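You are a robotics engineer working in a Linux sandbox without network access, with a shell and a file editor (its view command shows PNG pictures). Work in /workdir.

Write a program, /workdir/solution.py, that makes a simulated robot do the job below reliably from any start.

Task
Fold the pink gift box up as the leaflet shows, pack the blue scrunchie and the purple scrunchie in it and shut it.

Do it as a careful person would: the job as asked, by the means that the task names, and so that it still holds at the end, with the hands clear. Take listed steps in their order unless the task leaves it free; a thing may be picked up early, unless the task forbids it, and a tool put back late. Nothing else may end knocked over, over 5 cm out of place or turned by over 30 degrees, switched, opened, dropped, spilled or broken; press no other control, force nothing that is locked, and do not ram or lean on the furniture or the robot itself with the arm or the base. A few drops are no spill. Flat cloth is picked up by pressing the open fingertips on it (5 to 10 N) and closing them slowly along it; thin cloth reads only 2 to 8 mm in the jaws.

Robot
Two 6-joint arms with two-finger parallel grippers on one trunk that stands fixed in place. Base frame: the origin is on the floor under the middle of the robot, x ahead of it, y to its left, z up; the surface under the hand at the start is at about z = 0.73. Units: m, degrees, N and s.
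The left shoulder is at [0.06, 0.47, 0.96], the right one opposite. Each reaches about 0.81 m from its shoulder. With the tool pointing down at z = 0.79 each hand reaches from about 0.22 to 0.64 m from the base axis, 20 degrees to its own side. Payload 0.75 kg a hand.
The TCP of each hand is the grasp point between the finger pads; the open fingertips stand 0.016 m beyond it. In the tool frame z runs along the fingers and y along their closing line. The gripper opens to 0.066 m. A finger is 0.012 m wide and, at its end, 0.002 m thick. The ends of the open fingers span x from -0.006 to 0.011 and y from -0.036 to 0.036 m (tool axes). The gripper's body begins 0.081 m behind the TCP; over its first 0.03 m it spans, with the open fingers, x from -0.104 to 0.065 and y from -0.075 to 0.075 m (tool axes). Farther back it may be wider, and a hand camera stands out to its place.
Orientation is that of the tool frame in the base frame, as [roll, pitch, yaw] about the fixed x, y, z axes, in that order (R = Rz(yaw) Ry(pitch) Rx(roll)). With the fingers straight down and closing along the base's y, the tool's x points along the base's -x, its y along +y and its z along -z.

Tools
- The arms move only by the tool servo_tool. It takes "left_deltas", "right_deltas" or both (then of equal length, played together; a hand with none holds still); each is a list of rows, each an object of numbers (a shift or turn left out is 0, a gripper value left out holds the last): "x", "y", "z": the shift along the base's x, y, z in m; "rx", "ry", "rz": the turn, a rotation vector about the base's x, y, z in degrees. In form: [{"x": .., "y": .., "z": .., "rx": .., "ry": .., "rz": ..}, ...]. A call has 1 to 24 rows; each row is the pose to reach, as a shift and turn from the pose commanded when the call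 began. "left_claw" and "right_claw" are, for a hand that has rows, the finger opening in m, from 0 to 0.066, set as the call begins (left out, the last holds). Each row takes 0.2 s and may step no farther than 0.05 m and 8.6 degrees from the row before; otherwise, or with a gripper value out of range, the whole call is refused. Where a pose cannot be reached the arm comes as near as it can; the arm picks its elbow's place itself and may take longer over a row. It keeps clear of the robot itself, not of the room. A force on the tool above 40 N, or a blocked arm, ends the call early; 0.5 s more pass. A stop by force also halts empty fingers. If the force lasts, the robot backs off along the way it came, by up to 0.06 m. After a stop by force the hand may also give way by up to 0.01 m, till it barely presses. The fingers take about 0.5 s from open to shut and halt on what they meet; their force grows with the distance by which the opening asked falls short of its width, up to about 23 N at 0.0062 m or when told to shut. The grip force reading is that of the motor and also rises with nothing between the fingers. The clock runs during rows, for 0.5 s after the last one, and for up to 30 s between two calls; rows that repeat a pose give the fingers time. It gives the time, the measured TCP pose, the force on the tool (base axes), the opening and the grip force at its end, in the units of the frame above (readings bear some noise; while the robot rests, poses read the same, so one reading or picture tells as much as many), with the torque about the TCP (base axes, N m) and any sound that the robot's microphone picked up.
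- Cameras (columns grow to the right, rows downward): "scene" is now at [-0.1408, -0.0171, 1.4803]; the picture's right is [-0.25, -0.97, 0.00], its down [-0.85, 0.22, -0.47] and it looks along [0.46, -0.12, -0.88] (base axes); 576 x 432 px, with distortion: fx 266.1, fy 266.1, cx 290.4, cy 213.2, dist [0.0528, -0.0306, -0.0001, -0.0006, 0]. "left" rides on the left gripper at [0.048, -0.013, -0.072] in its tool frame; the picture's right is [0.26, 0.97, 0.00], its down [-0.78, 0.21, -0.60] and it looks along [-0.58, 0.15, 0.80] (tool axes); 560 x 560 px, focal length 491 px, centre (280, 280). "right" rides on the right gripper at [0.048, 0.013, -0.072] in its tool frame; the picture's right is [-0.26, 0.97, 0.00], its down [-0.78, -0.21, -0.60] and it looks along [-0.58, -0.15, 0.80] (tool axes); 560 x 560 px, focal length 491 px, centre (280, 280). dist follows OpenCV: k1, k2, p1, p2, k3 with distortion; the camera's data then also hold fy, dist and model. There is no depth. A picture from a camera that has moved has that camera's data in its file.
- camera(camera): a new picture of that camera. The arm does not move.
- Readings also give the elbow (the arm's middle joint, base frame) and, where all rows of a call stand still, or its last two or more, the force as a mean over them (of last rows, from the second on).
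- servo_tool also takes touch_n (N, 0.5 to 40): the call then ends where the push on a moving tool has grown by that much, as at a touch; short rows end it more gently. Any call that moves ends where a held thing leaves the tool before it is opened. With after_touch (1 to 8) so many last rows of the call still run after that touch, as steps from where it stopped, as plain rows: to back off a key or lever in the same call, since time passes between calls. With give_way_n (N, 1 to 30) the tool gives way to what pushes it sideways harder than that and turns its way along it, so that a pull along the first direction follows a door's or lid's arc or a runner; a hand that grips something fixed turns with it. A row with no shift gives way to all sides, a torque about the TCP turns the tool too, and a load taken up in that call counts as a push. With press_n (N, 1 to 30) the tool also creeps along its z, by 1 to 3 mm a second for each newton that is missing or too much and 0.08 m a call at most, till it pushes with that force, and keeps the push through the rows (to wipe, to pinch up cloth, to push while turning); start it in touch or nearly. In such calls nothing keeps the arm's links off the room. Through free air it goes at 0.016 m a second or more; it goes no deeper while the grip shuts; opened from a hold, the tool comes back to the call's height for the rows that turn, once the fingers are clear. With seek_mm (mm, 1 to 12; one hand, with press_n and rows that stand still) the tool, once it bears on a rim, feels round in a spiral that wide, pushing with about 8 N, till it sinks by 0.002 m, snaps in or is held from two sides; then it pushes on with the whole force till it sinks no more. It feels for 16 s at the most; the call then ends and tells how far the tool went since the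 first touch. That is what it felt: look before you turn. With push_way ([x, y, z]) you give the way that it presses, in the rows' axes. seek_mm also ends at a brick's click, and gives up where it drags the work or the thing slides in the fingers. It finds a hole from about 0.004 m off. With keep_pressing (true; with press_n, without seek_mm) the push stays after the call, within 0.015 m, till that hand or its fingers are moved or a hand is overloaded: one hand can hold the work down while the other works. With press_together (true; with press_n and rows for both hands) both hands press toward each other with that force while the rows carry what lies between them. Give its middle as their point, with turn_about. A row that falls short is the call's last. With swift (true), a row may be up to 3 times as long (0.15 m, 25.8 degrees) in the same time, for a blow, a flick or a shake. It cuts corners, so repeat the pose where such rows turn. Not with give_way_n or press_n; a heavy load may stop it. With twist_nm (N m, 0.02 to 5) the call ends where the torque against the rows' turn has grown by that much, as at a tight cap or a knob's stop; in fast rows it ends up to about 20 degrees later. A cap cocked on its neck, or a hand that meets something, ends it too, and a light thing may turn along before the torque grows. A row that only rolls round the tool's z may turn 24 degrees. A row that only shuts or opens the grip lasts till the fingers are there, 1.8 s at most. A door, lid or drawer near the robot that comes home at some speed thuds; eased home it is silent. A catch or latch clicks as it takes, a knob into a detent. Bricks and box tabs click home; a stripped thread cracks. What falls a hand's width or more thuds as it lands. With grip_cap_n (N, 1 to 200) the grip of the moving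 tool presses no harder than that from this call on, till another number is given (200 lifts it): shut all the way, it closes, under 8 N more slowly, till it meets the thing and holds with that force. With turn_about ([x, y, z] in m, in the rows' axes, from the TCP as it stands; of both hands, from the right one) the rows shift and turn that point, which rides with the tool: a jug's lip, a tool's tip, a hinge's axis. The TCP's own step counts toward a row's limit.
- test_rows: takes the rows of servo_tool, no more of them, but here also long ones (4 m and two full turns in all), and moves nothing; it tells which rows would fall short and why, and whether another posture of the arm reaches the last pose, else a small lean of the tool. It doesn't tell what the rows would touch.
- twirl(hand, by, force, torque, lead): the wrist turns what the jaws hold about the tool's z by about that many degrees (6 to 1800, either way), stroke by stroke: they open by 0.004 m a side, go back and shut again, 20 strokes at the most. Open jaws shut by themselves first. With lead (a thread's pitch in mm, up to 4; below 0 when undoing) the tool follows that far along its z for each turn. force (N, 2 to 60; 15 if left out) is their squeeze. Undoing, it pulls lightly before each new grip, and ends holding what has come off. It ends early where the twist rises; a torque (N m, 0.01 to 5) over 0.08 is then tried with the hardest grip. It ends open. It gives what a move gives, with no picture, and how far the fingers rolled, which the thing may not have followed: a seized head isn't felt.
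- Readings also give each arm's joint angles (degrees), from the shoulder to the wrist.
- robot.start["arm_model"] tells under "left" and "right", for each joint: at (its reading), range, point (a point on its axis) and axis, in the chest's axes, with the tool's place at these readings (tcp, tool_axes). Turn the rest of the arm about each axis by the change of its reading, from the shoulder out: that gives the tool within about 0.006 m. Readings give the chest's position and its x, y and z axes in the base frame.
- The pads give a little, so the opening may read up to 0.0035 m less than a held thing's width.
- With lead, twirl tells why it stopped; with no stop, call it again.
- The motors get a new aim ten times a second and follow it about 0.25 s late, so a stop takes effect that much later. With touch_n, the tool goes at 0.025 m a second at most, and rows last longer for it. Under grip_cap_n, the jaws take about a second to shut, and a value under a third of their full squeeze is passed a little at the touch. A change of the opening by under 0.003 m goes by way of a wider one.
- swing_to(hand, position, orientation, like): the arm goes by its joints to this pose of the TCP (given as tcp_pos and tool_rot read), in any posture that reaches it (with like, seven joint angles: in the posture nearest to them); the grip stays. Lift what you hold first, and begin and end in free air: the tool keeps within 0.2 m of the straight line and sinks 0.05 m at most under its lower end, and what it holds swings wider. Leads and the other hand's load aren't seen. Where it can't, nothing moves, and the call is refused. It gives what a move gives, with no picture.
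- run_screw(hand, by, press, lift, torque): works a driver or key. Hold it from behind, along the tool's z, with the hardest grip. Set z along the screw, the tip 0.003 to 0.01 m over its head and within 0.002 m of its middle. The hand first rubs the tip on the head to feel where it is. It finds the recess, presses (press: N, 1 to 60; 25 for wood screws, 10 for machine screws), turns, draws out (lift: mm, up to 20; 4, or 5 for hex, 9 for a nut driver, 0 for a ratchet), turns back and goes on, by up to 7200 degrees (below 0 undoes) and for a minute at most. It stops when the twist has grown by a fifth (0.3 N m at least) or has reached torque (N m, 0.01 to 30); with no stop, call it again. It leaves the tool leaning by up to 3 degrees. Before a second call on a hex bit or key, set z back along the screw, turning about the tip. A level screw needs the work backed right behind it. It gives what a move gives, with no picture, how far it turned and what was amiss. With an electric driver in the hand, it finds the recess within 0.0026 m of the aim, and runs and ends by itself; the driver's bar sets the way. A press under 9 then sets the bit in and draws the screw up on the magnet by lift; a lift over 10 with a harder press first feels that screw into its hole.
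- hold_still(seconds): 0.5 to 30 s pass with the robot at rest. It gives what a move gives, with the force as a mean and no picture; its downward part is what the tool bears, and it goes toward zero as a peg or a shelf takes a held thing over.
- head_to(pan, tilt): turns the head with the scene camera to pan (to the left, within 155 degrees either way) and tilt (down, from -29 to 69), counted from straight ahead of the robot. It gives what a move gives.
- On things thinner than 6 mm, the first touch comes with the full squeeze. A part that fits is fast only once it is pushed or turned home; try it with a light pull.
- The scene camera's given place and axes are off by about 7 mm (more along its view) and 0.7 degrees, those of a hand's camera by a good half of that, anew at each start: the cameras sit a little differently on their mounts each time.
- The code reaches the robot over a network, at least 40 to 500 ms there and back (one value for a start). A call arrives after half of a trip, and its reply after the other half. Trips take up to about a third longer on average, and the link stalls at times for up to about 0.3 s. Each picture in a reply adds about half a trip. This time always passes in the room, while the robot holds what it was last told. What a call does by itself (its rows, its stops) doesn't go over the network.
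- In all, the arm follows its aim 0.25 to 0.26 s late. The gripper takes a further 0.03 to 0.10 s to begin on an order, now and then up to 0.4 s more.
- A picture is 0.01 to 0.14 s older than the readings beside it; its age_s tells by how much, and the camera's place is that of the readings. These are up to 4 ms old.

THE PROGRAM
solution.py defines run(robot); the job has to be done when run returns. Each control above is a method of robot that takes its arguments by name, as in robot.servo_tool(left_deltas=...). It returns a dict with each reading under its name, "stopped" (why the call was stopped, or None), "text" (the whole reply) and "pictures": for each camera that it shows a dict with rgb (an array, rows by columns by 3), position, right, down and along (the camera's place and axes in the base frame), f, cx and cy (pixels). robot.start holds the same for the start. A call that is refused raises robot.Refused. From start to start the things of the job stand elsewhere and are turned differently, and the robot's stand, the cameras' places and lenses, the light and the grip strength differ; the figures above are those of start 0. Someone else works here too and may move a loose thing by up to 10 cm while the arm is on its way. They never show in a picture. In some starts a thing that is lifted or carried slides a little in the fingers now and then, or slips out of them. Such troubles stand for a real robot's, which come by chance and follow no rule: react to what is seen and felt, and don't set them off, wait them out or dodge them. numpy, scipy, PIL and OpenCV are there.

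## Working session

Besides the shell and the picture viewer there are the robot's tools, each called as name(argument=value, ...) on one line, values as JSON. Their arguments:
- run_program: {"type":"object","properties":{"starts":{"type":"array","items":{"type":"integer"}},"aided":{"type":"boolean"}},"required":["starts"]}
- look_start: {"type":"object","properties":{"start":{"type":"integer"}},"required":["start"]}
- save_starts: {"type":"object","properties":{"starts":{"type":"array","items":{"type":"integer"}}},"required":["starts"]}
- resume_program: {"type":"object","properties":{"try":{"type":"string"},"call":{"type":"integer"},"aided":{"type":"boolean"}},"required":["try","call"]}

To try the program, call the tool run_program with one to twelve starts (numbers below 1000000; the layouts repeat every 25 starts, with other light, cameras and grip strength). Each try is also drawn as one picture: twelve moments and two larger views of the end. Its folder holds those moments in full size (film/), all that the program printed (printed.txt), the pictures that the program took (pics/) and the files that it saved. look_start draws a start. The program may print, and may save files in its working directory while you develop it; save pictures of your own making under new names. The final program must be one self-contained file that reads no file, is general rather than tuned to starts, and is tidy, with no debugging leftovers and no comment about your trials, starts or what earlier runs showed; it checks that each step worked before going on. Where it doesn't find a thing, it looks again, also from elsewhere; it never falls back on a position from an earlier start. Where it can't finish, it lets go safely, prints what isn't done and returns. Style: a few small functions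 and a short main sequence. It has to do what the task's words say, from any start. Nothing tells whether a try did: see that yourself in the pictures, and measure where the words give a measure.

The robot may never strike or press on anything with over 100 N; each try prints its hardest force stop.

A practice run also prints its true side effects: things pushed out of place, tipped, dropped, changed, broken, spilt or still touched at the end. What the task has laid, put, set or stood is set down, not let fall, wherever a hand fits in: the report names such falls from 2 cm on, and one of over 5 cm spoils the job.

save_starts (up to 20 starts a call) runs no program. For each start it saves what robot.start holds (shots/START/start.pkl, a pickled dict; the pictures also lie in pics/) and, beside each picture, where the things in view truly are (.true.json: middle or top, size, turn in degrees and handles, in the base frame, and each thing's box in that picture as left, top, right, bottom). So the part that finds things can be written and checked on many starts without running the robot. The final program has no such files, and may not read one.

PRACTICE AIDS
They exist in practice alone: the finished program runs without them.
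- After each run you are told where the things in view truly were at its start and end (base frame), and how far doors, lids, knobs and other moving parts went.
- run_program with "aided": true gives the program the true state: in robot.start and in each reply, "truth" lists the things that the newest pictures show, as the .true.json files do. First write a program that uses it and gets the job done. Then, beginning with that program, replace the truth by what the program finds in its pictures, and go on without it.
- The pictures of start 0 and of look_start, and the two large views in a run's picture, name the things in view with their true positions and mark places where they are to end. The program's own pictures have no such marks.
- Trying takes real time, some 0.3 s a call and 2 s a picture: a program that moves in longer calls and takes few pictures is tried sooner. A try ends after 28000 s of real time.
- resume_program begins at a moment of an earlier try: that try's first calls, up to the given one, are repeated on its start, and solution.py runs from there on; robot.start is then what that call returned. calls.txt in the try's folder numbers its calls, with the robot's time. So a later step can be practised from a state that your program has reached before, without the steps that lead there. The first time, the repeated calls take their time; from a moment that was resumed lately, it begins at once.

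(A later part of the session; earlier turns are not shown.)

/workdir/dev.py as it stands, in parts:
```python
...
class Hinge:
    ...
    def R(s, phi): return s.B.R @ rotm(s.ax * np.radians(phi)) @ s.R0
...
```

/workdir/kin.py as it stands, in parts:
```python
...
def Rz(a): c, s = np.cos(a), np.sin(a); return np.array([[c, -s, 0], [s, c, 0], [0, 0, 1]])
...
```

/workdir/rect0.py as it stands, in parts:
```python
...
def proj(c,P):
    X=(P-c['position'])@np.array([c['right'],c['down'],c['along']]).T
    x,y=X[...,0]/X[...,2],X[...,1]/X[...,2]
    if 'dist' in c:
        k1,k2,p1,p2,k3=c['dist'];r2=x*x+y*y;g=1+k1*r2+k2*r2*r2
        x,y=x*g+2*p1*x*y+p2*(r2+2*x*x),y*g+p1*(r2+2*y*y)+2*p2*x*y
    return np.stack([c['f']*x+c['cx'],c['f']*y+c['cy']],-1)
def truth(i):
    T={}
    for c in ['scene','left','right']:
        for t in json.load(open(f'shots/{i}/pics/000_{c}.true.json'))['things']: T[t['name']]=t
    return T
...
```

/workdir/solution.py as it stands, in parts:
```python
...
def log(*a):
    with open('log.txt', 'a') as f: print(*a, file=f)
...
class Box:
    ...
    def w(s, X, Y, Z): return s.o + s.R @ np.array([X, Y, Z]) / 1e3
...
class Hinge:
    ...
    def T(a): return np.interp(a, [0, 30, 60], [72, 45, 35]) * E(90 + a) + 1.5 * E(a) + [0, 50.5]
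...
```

View /workdir/tmp/a.png

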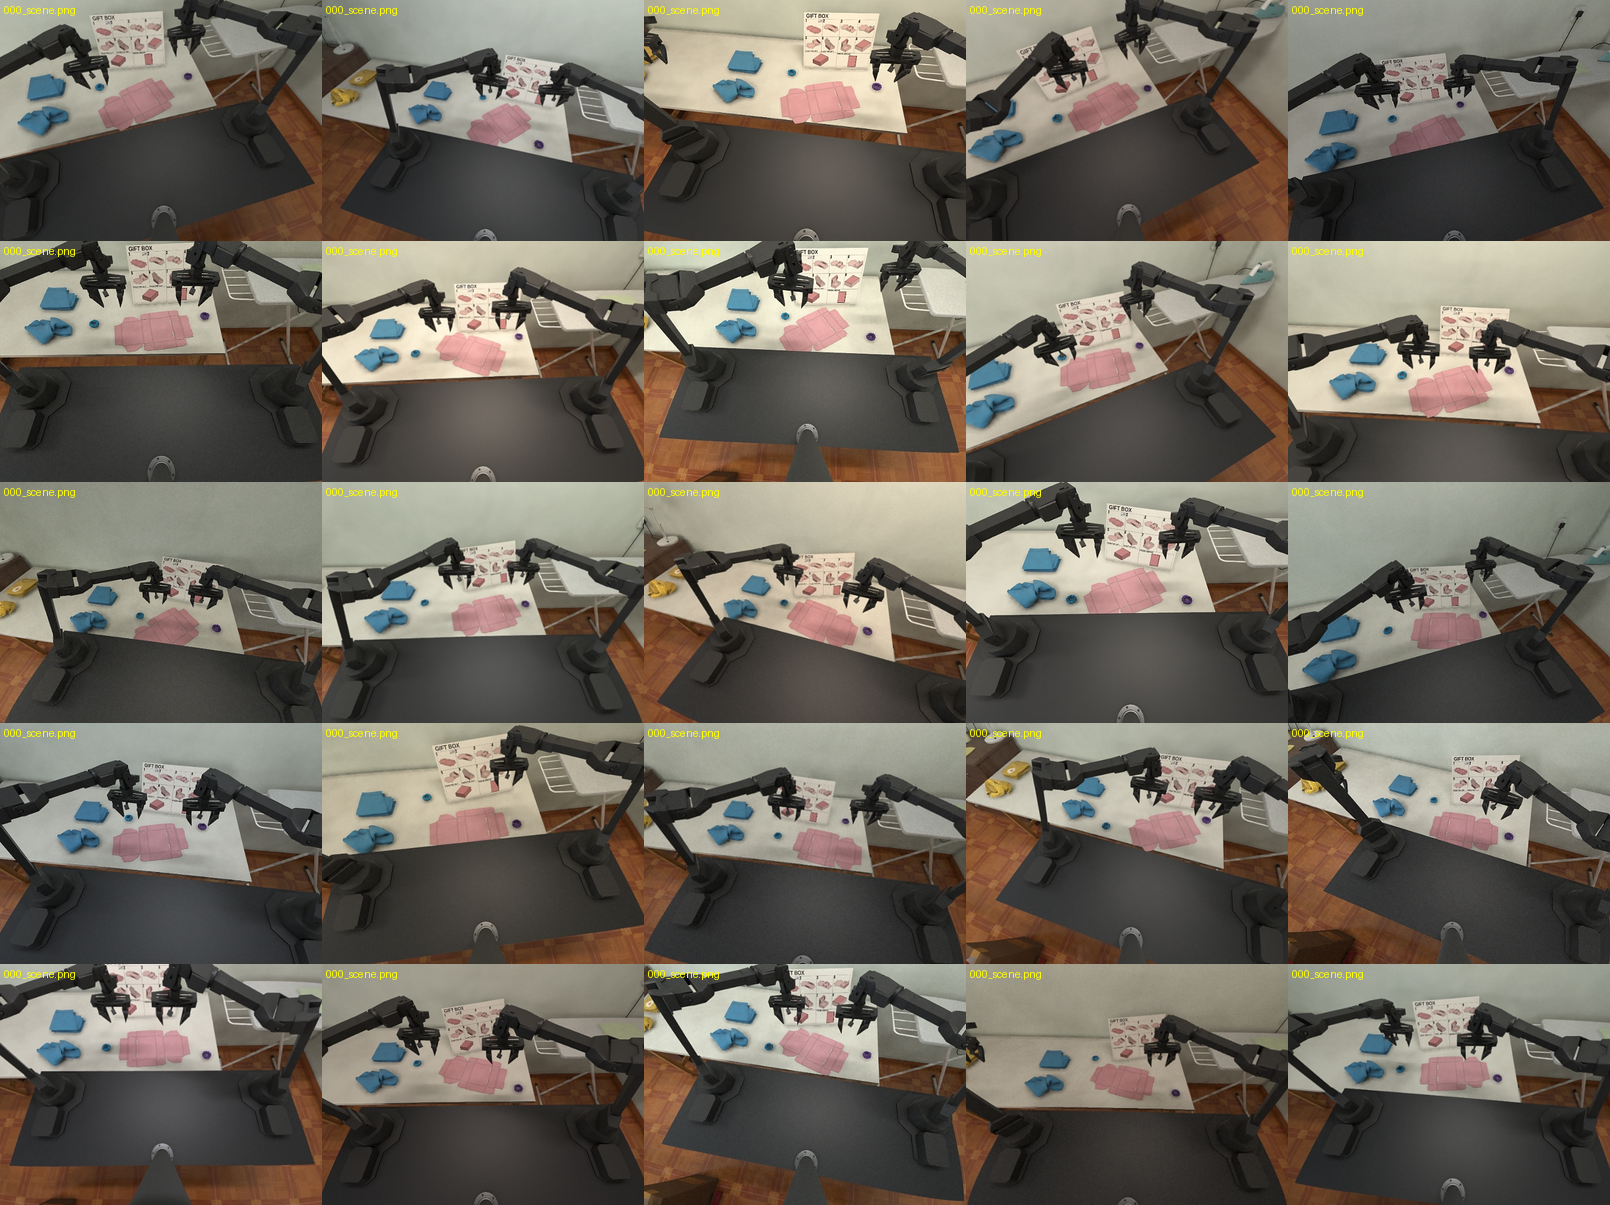

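View /workdir/tmp/b.png

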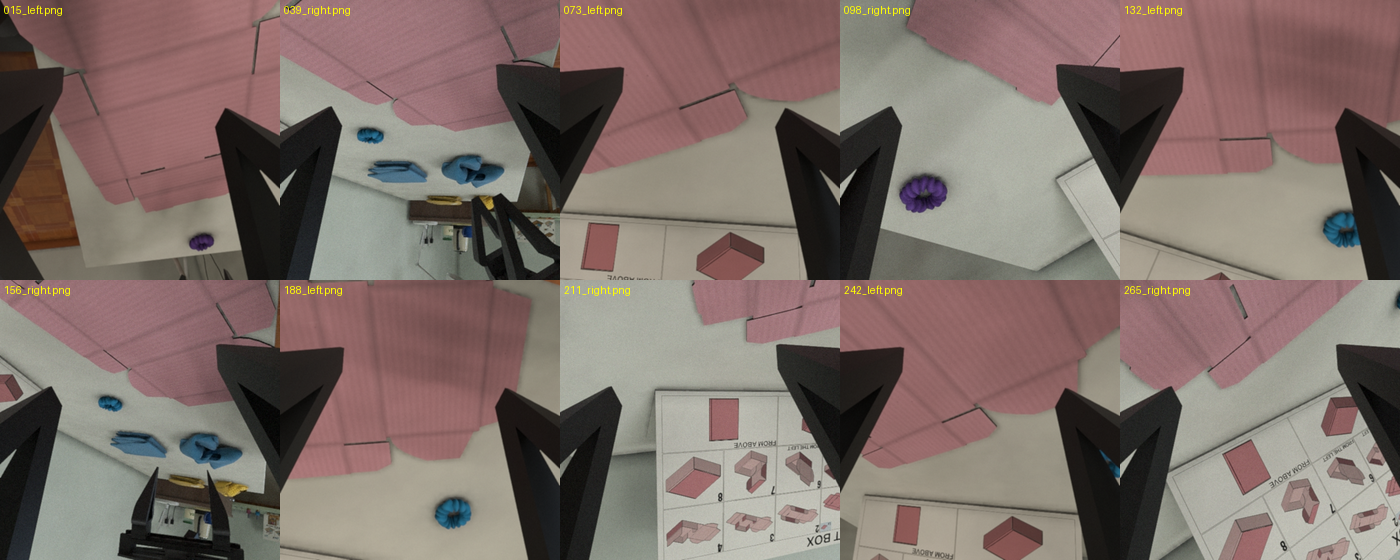

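```bash
cd /workdir && cat > tmp/col.py <<'E'
import sys; sys.path.insert(0,'.')
from flat import *
from rect0 import truth
def uv(rgb):
    f=np.log(cv2.GaussianBlur(rgb.astype(np.float32),(0,0),1)+6); return f[...,0]-f[...,1],f[...,2]-f[...,1],np.exp(f).mean(-1)-6
out={k:[] for k in('white','pink','blue','purple')}
for i in range(25):
    s=pickle.load(open(f'shots/{i}/start.pkl','rb')); T=truth(i)
    for cam,c in s['pictures'].items():
        u,v,b=uv(c['rgb']); m=(np.abs(u)<.2)&(np.abs(v)<.35)&(b>80); 
        if m.sum()<3000: continue
        m&=b>np.percentile(b[m],50); w=np.array([np.median(u[m]),np.median(v[m]),np.median(b[m])]); out['white'].append(w)
        for k,n in(('pink','pink gift box'),('blue','blue scrunchie'),('purple','purple scrunchie')):
            p=proj(c,np.array(T[n]['centre'])); x,y=p.astype(int); r=12 if cam=='scene' else 60
            if not(0<x<u.shape[1] and 0<y<u.shape[0]) or (np.array(T[n]['centre'])-c['position'])@c['along']<0: continue
            sl=np.s_[max(0,y-r):y+r,max(0,x-r):x+r]; U,V,Bb=u[sl]-w[0],v[sl]-w[1],b[sl]
            m={'pink':(U>.15)&(V<.3),'blue':U<-.3,'purple':(V>.3)&(U>.1)}[k]
            if m.sum()>20: out[k].append([np.median(U[m]),np.median(V[m]),np.median(Bb[m]),np.median(Bb[m])/w[2]])
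for k,v in out.items(): print(k,len(v)); print(np.percentile(v,[0,10,50,90,100],axis=0).T)
E
python3 tmp/col.py; python3 tips.py; grep -l -i drag runs/*/solution.py | head -3
```

```text
white 75
[[ -0.07  -0.02   0.02   0.06   0.1 ]
 [ -0.15  -0.14  -0.09  -0.05  -0.01]
 [143.15 150.38 178.28 204.77 223.93]]
pink 44
[[  0.27   0.28   0.29   0.32   0.35]
 [  0.08   0.09   0.1    0.1    0.11]
 [111.4  127.83 149.63 177.65 196.99]
 [  0.71   0.77   0.84   0.9    0.99]]
blue 44
[[ -0.97  -0.93  -0.68  -0.55  -0.51]
 [  0.26   0.27   0.29   0.33   0.34]
 [ 58.24  66.17  79.61  98.16 111.57]
 [  0.34   0.37   0.47   0.52   0.54]]
purple 46
[[  0.25   0.26   0.3    0.35   0.36]
 [  0.49   0.52   0.58   0.73   0.74]
 [ 49.11  54.59  71.27  84.58 101.4 ]
 [  0.3    0.35   0.4    0.44   0.51]]
left 18 [121.39 142.17 120.11 188.56 443.89 222.5  423.17 259.11] [17.12 13.3  16.21 11.77 14.67  9.07 15.56 12.71]
   [ 7.02 33.83 18.92] [-0.01  0.12  0.02 -0.02 -0.12  0.05]
   [-2.51 33.24 18.28] [-0.    0.06  0.01 -0.01 -0.05  0.02]
[ 48.68 -13.41 -72.43]
right 16 [444.25 138.44 446.19 185.94 111.25 216.62 134.62 254.25] [10.78 13.43 10.03 12.31 21.21 17.34 13.71 14.28]
   [ 8.62 34.31 19.64] [-0.05 -0.39  0.07 -0.08  0.37  0.15]
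   [-2.23 34.4  21.1 ] [-0.05 -0.42  0.07 -0.1   0.4   0.15]
[ 49.05  12.92 -71.01]
left 0.066 [126. 137. 123. 182. 450. 217. 364. 344.]
right 0.0657 [432. 131. 435. 178. 103. 214. 183. 312.]
left 0.045 [181. 151. 175. 194. 404. 206. 387. 242.]
right 0.0447 [376. 145. 382. 190. 151. 202. 168. 239.]
runs/019_start0/solution.py
runs/020_start0/solution.py
runs/021_start0/solution.py
```

```bash
cd /workdir && python3 -c "
from PIL import Image
import numpy as np
a=Image.open('runs/004_start0/pics/098_right.png').convert('RGB'); b=Image.open('runs/004_start0/pics/265_right.png').convert('RGB')
M=Image.new('RGB',(1200,400))
for k,(im,bx) in enumerate(((a,(400,110,500,210)),(a,(55,185,155,285)),(b,(400,110,500,210)))):
    c=np.array(im.crop(bx).resize((400,400),Image.BICUBIC))/255.; M.paste(Image.fromarray((c**.6*255).astype('uint8')),(400*k,0))
M.save('tmp/a.png')"; grep -h -A12 -i drag runs/021_start0/log.txt | cut -c1-150 | head -20; grep -h -i -A8 "def drag" runs/021_start0/solution.py | cut -c1-260
```

```text
8 dragged l lag[0. 0. 0.] F[ 7. -7. -0.] r lag[0. 0. 0.] F[-6. -6.  2.] box [0.404, -0.047, 0.732] 16.0 t0 
12 off box [0.401, -0.07, 0.731] 11.0 t0 
 down -0.0/w65.8/g0/F13/[-12.3  -1.    2.6]
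 shut 0.1/w60.8/g8/F25/[-8.7 -0.8  2.3]
 crimp 15 21.3/w56.6/g8/F22/[-9.5  1.1  3.2]
 crimp 30 39.2/w54.9/g8/F24/[-10.1   2.4   4.5]
 crimp 40 51.0/w53.3/g7/F25/[-10.3   3.    5.6]
26 crimped box [0.402, -0.069, 0.731] 10.0 t0 Ls=22
 down -0.2/w64.5/g0/F16/[-12.6   0.    6.5]
 shut -0.2/w32.6/g7/F19/[ 7.9 -2.7  4.6]
 crimp 15 0.0/w0.0/g15/F7/[-0.7 -5.1  3.6]
 crimp 28 0.0/w0.0/g15/F6/[-12.3  -6.1   4. ]
 crimp 38 0.0/w0.0/g16/F7/[-13.   -5.4   4.2]
def drag(G, B, x, y, yaw, first=True, sx=1):
    spots = {'left': np.array([sx * 86., 232]), 'right': np.array([-sx * 90., -127])}; out = {'left': np.array([sx * 8., 14]), 'right': np.array([-sx * 10., -10])}
    Rs = {'left': aim(-45, 12), 'right': aim(45, 12)}; o = (5, 0, 0)
    for h in spots:
        G.arms[h].claw = 0
        if first: swing(G, h, *at(B, (*(spots[h] + out[h]), 50), Rs[h], o))
    both(G, {h: [at(B, (*(spots[h] + out[h]), 8), Rs[h], o)] for h in spots}); both(G, {h: [at(B, (*(spots[h] + out[h]), 0), Rs[h], o)] for h in spots})
    for h in spots: G.arms[h].load = np.array([0, 0, -3.])
    both(G, {h: [at(B, (*spots[h], 0), Rs[h], o)] for h in spots}); st(G, B, 'caged', 'lr')
```

View /workdir/tmp/a.png

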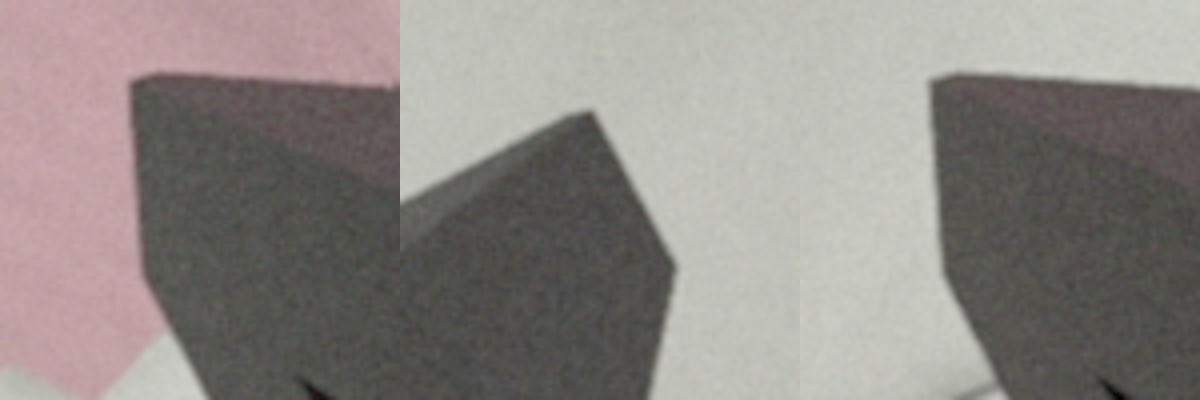

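```bash
cd /workdir && cat > tmp/r.py <<'E'
import sys; sys.path.insert(0,'.')
from flat import *
from rect0 import truth
gx,gy=np.mgrid[0.85:0.15:-0.0032,0.5:-0.5:-0.0032]; ims=[]
for i in range(25):
    s=pickle.load(open(f'shots/{i}/start.pkl','rb')); c=s['pictures']['scene']; uv=proj(c,np.stack([gx,gy,gx*0+.73],-1)).astype(np.float32)
    im=cv2.remap(c['rgb'],uv[...,0],uv[...,1],cv2.INTER_LINEAR)[...,::-1].copy(); im=np.clip(im*(215/np.percentile(im,85)),0,255).astype(np.uint8)
    for x in (.3,.4,.5,.6,.7): im[int((.85-x)/.0032),::4]=(255,0,0)
    for y in (-.4,-.2,0,.2,.4): im[::4,int((.5-y)/.0032)]=(255,0,0)
    cv2.putText(im,str(i),(2,14),0,.5,(0,0,255),2); ims.append(im)
cv2.imwrite('tmp/a.png',np.vstack([np.hstack(ims[k:k+5]) for k in range(0,25,5)]))
print([(j['range']) for j in s['arm_model']['right']['joints']] if 'joints' in s['arm_model']['right'] else s['arm_model']['right'])
E
python3 tmp/r.py | cut -c1-900
```

```text
{'at': [61.99, 25.82, 0.0, 60.99, -0.03, 93.92, 61.88], 'range': [[-175.0, 175.0], [-104.0, 70.0], [0.0, 0.0], [2.0, 178.0], [-175.0, 175.0], [-105.0, 126.0], [-175.0, 175.0]], 'point': [[0.06, -0.47, -0.048], [0.06, -0.47, 0.0], [0.06, -0.47, 0.0], [0.1465, -0.3073, 0.2441], [0.2403, -0.131, 0.2552], [0.2872, -0.0428, 0.2608], [0.2866, -0.044, 0.156]], 'axis': [[0.0, 0.0, 1.0], [-0.8829, 0.4696, 0.0], [0.0, 0.0, 0.0], [-0.8829, 0.4696, 0.0], [0.4689, 0.8815, 0.0556], [-0.8829, 0.4696, -0.0005], [-0.0055, -0.0115, -0.9999]], 'slides': [False, False, False, False, False, False, False], 'tcp': [0.2862, -0.0451, 0.061], 'tool_axes': [[-1.0, -0.0011, 0.0048], [-0.0011, 0.9999, -0.0115], [-0.0048, -0.0115, -0.9999]]}
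```

View /workdir/tmp/a.png

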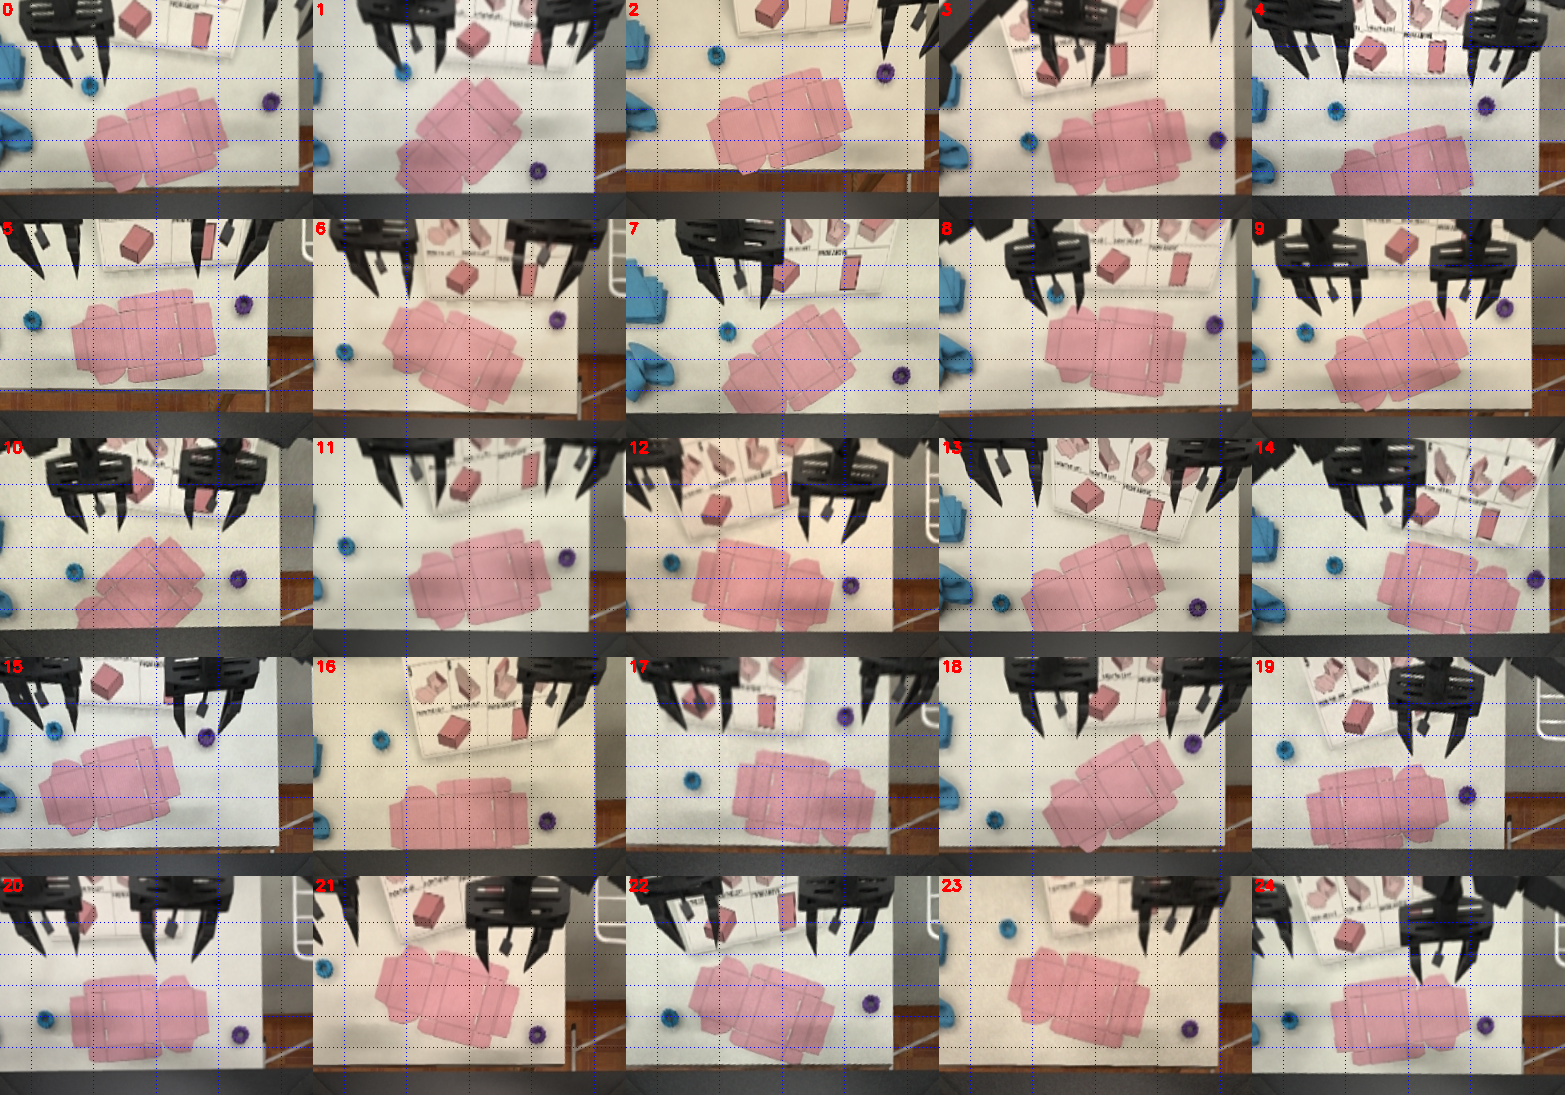

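```bash
cd /workdir && python3 -c "
from PIL import Image
M=Image.new('RGB',(1500,700))
M.paste(Image.open('shots/2/pics/000_scene.png').crop((260,0,447,175)).resize((748,700),Image.BICUBIC),(0,0)); M.paste(Image.open('shots/16/pics/000_scene.png').crop((180,0,367,175)).resize((748,700),Image.BICUBIC),(750,0)); M.save('tmp/a.png')"
```

```text
(no output)
```

View /workdir/tmp/a.png

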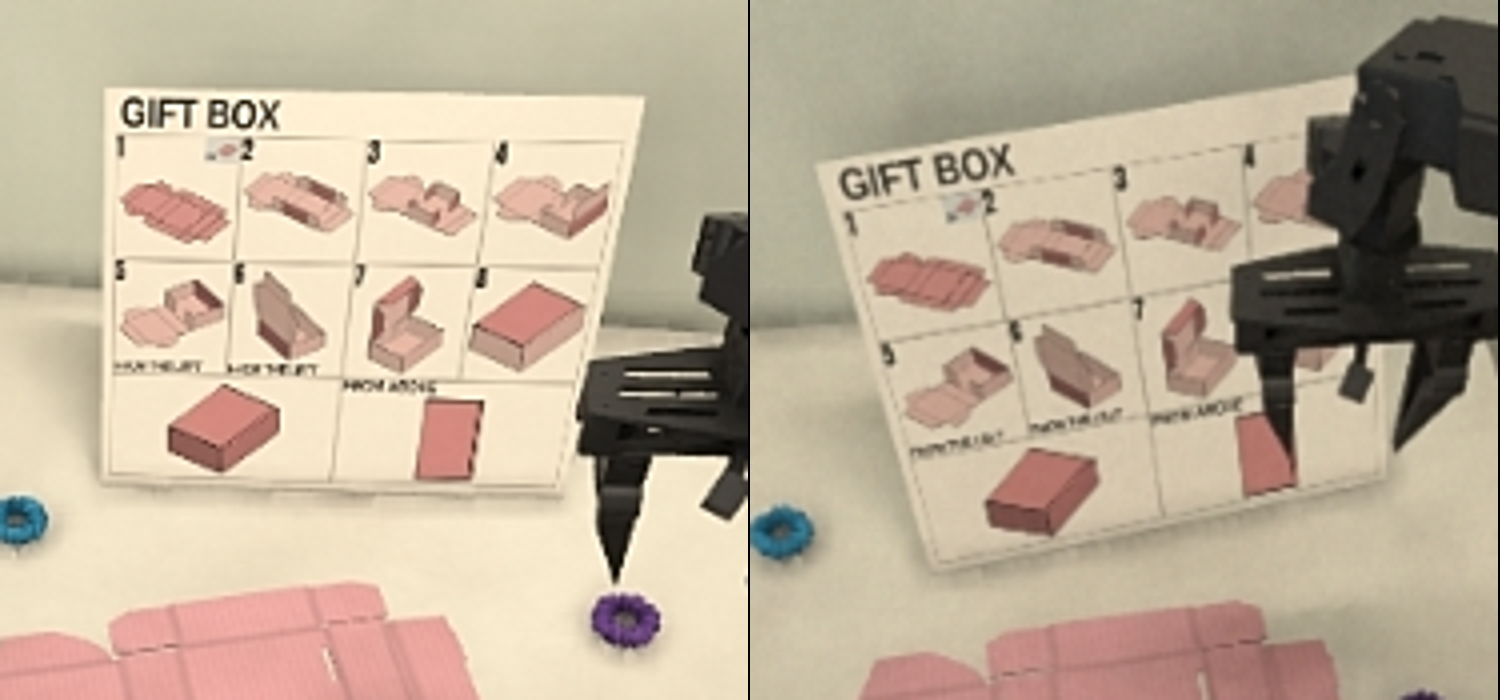

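```bash
cd /workdir && cat > tmp/r.py <<'E'
import sys; sys.path.insert(0,'.')
from flat import *
c=pickle.load(open('shots/2/start.pkl','rb'))['pictures']['scene']
uv=np.array([(103,483),(560,493),(645,97),(106,88),(224,428),(450,440)])/4+[259.6,-.4]
def P(x,S=None):
    o=np.array([x[0],x[1],.735]); R=Rz(x[2]); up=R@[np.sin(x[3]),0,np.cos(x[3])]; w=R[:,1]
    return np.array([o+w*a*x[4]/2+up*b*x[5] for a,b in (S or ((1,0),(-1,0),(-1,1),(1,1)))])
r=least_squares(lambda x:(proj(c,P(x))-uv[:4]).ravel(),[.7,0,0,.3,.4,.3]); print(r.x,np.degrees(r.x[2:4]),r.fun)
for u in uv[4:]:
    q=least_squares(lambda p:proj(c,np.r_[p,.73])-u,[.7,0]).x; print(q, Rz(r.x[2])[:2,:2].T@(q-r.x[:2]))
E
python3 tmp/r.py
```

```text
[ 0.75 -0.07  0.09  0.48  0.42  0.3 ] [ 5.09 27.4 ] [-0.02 -0.06 -0.    0.06  0.   -0.08  0.01  0.08]
[0.82 0.03] [0.09 0.1 ]
[ 0.83 -0.18] [ 0.08 -0.12]
```

```bash
cd /workdir && cat > tmp/l2.py <<'E'
import sys,re
last={}
for l in sys.stdin:
    l=l.rstrip().replace('lag','')
    def f(m):
        k,v=m.group(1),int(m.group(2)); o=last.get(k,0)
        if abs(v-o)<2: return ''
        last[k]=v; return m.group(0)
    l=re.sub(r' (\w+)=(-?\d+)',f,l); l=re.sub(r'box \[0\.(\d+), (\S+), \S+\]',r'\1 \2',l).replace(' t0',''); print(re.sub(' +',' ',l)[:150])
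E
python3 tmp/l2.py < runs/045_start0/log.txt | sed -n '1,16p;44,92p'; python3 tmp/l2.py < runs/047_start0/log.txt | tail -34
```

```text
5 hold l [-0. -0.4 0.1] F[ 1. -2. 13.] 405 -0.043 16.0
 level [-0.7 0.4]
 shut 0.1/w55.7/g8/F10/[-9.1 -0.8 2.9]
 ease 3.2/w55.6/g8/F16/[-9.2 -0.7 3. ]
 crimp 14 18.8/w54.8/g8/F19/[-9.1 0.3 3.9]
 crimp 24 30.5/w53.8/g8/F18/[-9.3 1.3 4.7]
 crimp 33 40.7/w52.8/g8/F20/[-9.7 1.6 5.6]
21 crimped 405 -0.042 16.0 Ls=15
23 sweep r [-2.9 1.5 -0.4] F[1. 0. 5.] 406 -0.042 16.0 Ls=128
24 press 142 at 141 r41 r [-1.2 0.4 -2.2] F[-9. -2. 10.] 406 -0.042 16.0 Ls=138 Lfe=-6 Lbe=-6
25 press 151 at 147 r42 r [-1.9 0.4 0.3] F[-18. -4. 15.] 406 -0.042 17.0 Ls=145 Lfe=-22 Lbe=-22
26 press 160 at 155 r42 r [-2.1 0.7 1.7] F[-16. -4. 22.] 406 -0.042 17.0 Ls=154 Lfe=-50 Lbe=-50
27 press 162 at 161 r43 r [-0.2 0.5 -0.8] F[-16. -5. 22.] 406 -0.042 17.0 Ls=161 Lfe=-77 Lbe=-78
28 rest 406 -0.041 17.0 Ls=86 Lfe=-38 Lbe=-38
34 carried r [-0.9 0.7 -1. ] F[-5. -8. 4.] 377 -0.039 0.0 Ls=90
37 377 -0.038 0.0 Ls=86
99 grab w2.0 r [ 1. 0.1 -0. ] F[-4. -5. 4.] 371 -0.045 -5.0 Ls=89
101 ear l [3.7 0.6 1.4] F[10. -7. -6.] 373 -0.045 -5.0 Lbe=172
102 ear l [ 0.2 -0.2 1.2] F[ 7. -3. 0.] r [0.1 1.5 0.2] F[-5. -4. 3.] 37 -0.041 -4.0
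105 371 -0.043 -4.0 Ls=87 Lbe=94
MARK 105
110 hold l [0.6 0.1 0. ] F[ 5. -4. 12.] 372 -0.044 -4.0
 level [-1.2 0. ]
 shut -0.0/w59.1/g8/F13/[-5.4 -1. 2.6]
 ease 1.6/w59.0/g8/F18/[-5.1 -0.9 2.7]
 crimp 14 9.9/w58.1/g8/F18/[-4.9 -0.2 3.5]
 crimp 24 16.6/w57.2/g8/F19/[-4.8 0.2 4.2]
 crimp 33 27.2/w55.9/g8/F20/[-5.2 0.8 5.2]
126 crimped 373 -0.042 -4.0 T=2 I=9
132 hold l [-1.1 -0.6 -1.2] F[ 8. -10. 9.] 372 -0.042 -4.0
134 shove 100 r [ 3.3 -4.1 -0.2] F[ -6. -10. 4.] 371 -0.039 -3.0 T=16 I=62
135 shove 150 r [ 2.3 -0.3 2.4] F[-6. -7. 10.] 371 -0.039 -3.0 T=13 I=127
136 shove 168 r [2.3 0.9 5. ] F[ -8. -10. 14.] 371 -0.039 -3.0 T=10 I=148
137 rest 371 -0.039 -3.0 T=5 I=76
142 hold l [ 0.8 -1.5 -0.3] F[ 7. -10. 9.] 367 -0.038 -2.0
MARK 143
145 pinched 2.2 r [-3. 2.7 -1.1] F[-10. -7. 2.] 366 -0.038 -2.0 I=83
146 lifted r [-2.8 -0.3 -4.2] F[-11. -15. -1.] 366 -0.037 -2.0 F=39 I=72
148 rest 366 -0.037 -2.0 F=15 I=74
150 raise 50 r [-0.2 -3.8 -4.4] F[-2. -4. -6.] 366 -0.037 -2.0 F=35
151 raise 70 r [ 0.3 0.4 -0.3] F[-6. -7. -0.] 366 -0.037 -2.0 F=58
152 raise 90 r [1.7 0.9 2.9] F[ -9. -10. 4.] 366 -0.036 -2.0 F=78
153 raise 90 r [1.6 0.9 0.1] F[ 3. -3. 4.] 366 -0.036 -2.0
155 down 58 w58.2 g1 False r [ 0.2 0.2 -0.4] F[4. 0. 2.] 366 -0.036 -2.0 F=75
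156 down 52 w52.3 g0 False r [-1. 0.3 1.2] F[-6. -8. 2.] 366 -0.036 -2.0 I=86
157 down 48 w48.4 g0 False r [-0.2 0.7 2. ] F[-9. -8. 3.] 366 -0.036 -2.0 F=72 T=8 I=104
158 down 40 w40.7 g0 False r [-0. 2.9 3.6] F[-8. -8. 5.] 366 -0.036 -2.0 Ls=91 Lbe=96 F=80 I=114
160 down 31 w31.2 g2 False r [0.3 1.6 1. ] F[-7. -7. 5.] 366 -0.036 -2.0 Rs=90 Lfe=90 F=90 T=11 I=137
161 down 23 w24.2 g2 False r [-0.2 4.9 4.9] F[-8. -4. 8.] 365 -0.037 -2.0 T=15
162 down 16 w17.9 g9 False r [-0.4 8.2 7.9] F[-8. -3. 9.] 365 -0.037 -3.0 T=24 I=135
163 down 0 w13.0 g17 False r [-0.2 8.9 7.6] F[-2. 2. 8.] 365 -0.037 -3.0 T=40 I=130
165 push w8.2 False r [0.1 6.4 6.5] F[-2. 0. 18.] 365 -0.037 -3.0 T=57 I=122
MARK 165
171 ridge False l [-0.8 1.4 1. ] F[-1. 5. 12.] r [2.7 2.4 4. ] F[ 3. 2. -6.] 369 -0.035 -3.0 t2 Lbe=94 T=60 I=120
172 ease w8.8 g6 False l [-0.9 1.6 0.8] F[-2. 6. 12.] r [2.3 1.5 3.6] F[-7. -8. -2.] 369 -0.035 -3.0 t2
173 ridge w8.8 False l [-0.7 0.2 2.6] F[ 6. -9. 21.] r [2.4 1.4 3.3] F[ 3. 2. -3.] 369 -0.035 -3.0 t2
174 ridge w8.9 False l [-1.1 1.8 1.5] F[-1. 3. 22.] r [2.3 1.8 3.1] F[ 2. 2. -2.] 369 -0.035 -3.0 t1 T=66 I=113
175 ridge w9.1 False l [-1. 2.2 0.7] F[ 5. -7. 26.] r [2.1 1.8 2.9] F[ 1. 1. -4.] 369 -0.035 -4.0 t1 T=75 I=105
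177 let go True 368 -0.035 -4.0 T=83 I=97
178 367 -0.035 -4.0
182 367 -0.035 -4.0
MARK 182
188 hold r [-1.7 1.5 2.7] F[ 0. 2. 12.] 368 -0.036 -4.0 Rs=92
 level [-0.7 -2.1]
 shut 0.5/w53.3/g5/F23/[-6.3 2.3 3.7]
95 hold r [-0.8 -0.2 2.3] F[ 9. 13. 10.] 374 -0.033 -1.0
97 shove 100 l [ 2.1 4.9 -1.8] F[-8. 8. 4.] 373 -0.034 -2.0 flap=75
98 shove 152 l [2.4 1.7 2.4] F[-6. 7. 8.] 373 -0.034 -2.0 flap=138
99 rest 373 -0.034 -2.0 flap=70
MARK 101
104 hold r [1. 0.1 0.4] F[ 8. 10. 12.] 373 -0.034 -2.0
106 pinched 2.0 l [ 0.5 -2.7 -1.1] F[-6. 4. 5.] r [1. 0.1 0.6] F[ 7. 9. 12.] 373 -0.034 -2.0
107 lifted l [-1.7 -1. -3.7] F[-12. 18. -3.] r [ 0.6 -0.2 0.5] F[ 5. 7. 13.] 372 -0.034 -2.0 B=51 lid=10 flap=66
109 rest 372 -0.035 -2.0 B=17
111 up 60 l [ 1.6 1.3 -0.7] F[-1. 3. -5.] r [ 2.7 -5.7 0.2] F[ 2. -0. 17.] 374 -0.04 -3.0 B=51
112 up 93 l [-0.1 0.8 -1.5] F[-7. 9. 2.] r [ 2.7 -5.7 0.2] F[ 2. -1. 17.] 374 -0.04 -3.0 B=82
115 rest 374 -0.039 -3.0 Rbe=92 B=33
MARK 115
119 ridge r [1.7 0.7 0.5] F[ 0. -4. 12.] 374 -0.039 -3.0
121 up 60 l [0.6 0.6 0.4] F[-1. 2. -5.] r [1.8 1.2 0.4] F[-0. -3. 13.] 374 -0.039 -3.0 B=59 lid=4
122 up 90 l [ 1.3 1.6 -0.8] F[-6. 8. 2.] r [1.7 1.3 0.4] F[-1. -3. 14.] 374 -0.039 -3.0 B=84 lid=6
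123 over 30 l [ 1.6 -0.6 4. ] F[-6. 7. 6.] r [1.7 1.3 0.4] F[-0. -4. 13.] 374 -0.039 -3.0 B=91 lid=23
124 over 52 l [ 0.4 -1.8 2.2] F[-6. 7. 9.] r [1.7 1.3 0.4] F[ 1. -4. 13.] 374 -0.039 -3.0 lid=46
MARK 126
127 free l [ 0.8 -2.4 1.2] F[-7. 7. 7.] r [ 1.6 -0.7 -0.2] F[ 5. 4. -5.] 374 -0.039 -3.0 lid=48
129 near l [-0.2 -1.6 1.9] F[-5. 5. 6.] r [0.4 1.1 0.9] F[-5. -5. 3.] 374 -0.039 -3.0 lid=54 flap=68
131 tuck 30 85 l [-0.6 -0.3 -0.1] F[ 3. -0. -5.] r [0.7 1.1 1.1] F[-4. -5. 4.] 374 -0.039 -3.0 flap=89
132 tuck 28 100 l [ 0.2 -0.5 0.5] F[-4. 5. 5.] r [ 0.8 -0.2 0.2] F[-6. -7. 4.] 375 -0.038 -3.0 lid=57 flap=94
133 tuck 26 112 l [0.3 0.1 0.7] F[-4. 5. 8.] r [ 1. -1. -0.8] F[-5. -8. 4.] 375 -0.038 -3.0 lid=60 flap=100
134 tuck 20 112 l [0.1 0.4 0.8] F[-6. 7. 8.] r [ 1. -0.6 -1.1] F[1. 0. 4.] 375 -0.037 -3.0 lid=66
135 tuck 14 108 l [0.1 0.1 1.2] F[-5. 7. 8.] r [ 1.4 -0.6 -0.9] F[1. 2. 3.] 375 -0.037 -3.0 lid=71 flap=98
MARK 136
137 off l [ 0. -0.7 1.2] F[-3. 5. 7.] r [ 0.3 1.1 -0.7] F[-7. -7. 1.] 375 -0.038 -3.0
138 press False l [-1.2 -0.3 -2.7] F[-3. 3. 4.] r [0.4 0.8 1.1] F[2. 1. 4.] 374 -0.038 -3.0 lid=81 flap=96
139 press False l [-1.6 -0.5 -3.1] F[-3. 3. 4.] r [0.9 1.5 2.2] F[3. 2. 6.] 375 -0.037 -3.0 lid=86 flap=93 Lw=-9
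140 press False l [-1.6 -0.5 -3.1] F[-3. 3. 2.] r [1. 1.5 3. ] F[1. 2. 7.] 375 -0.036 -3.0 lid=89 flap=90 Lw=-16
141 press False l [-1.6 -0.7 -3.2] F[-3. 3. 3.] r [ 0.6 -0.1 -0.5] F[ 2. 2. 17.] 374 -0.038 -3.0 Ls=89 lid=91
142 374 -0.038 -3.0
146 end 375 -0.037 -3.0 B=89 lid=84 flap=94 Lw=-7
```

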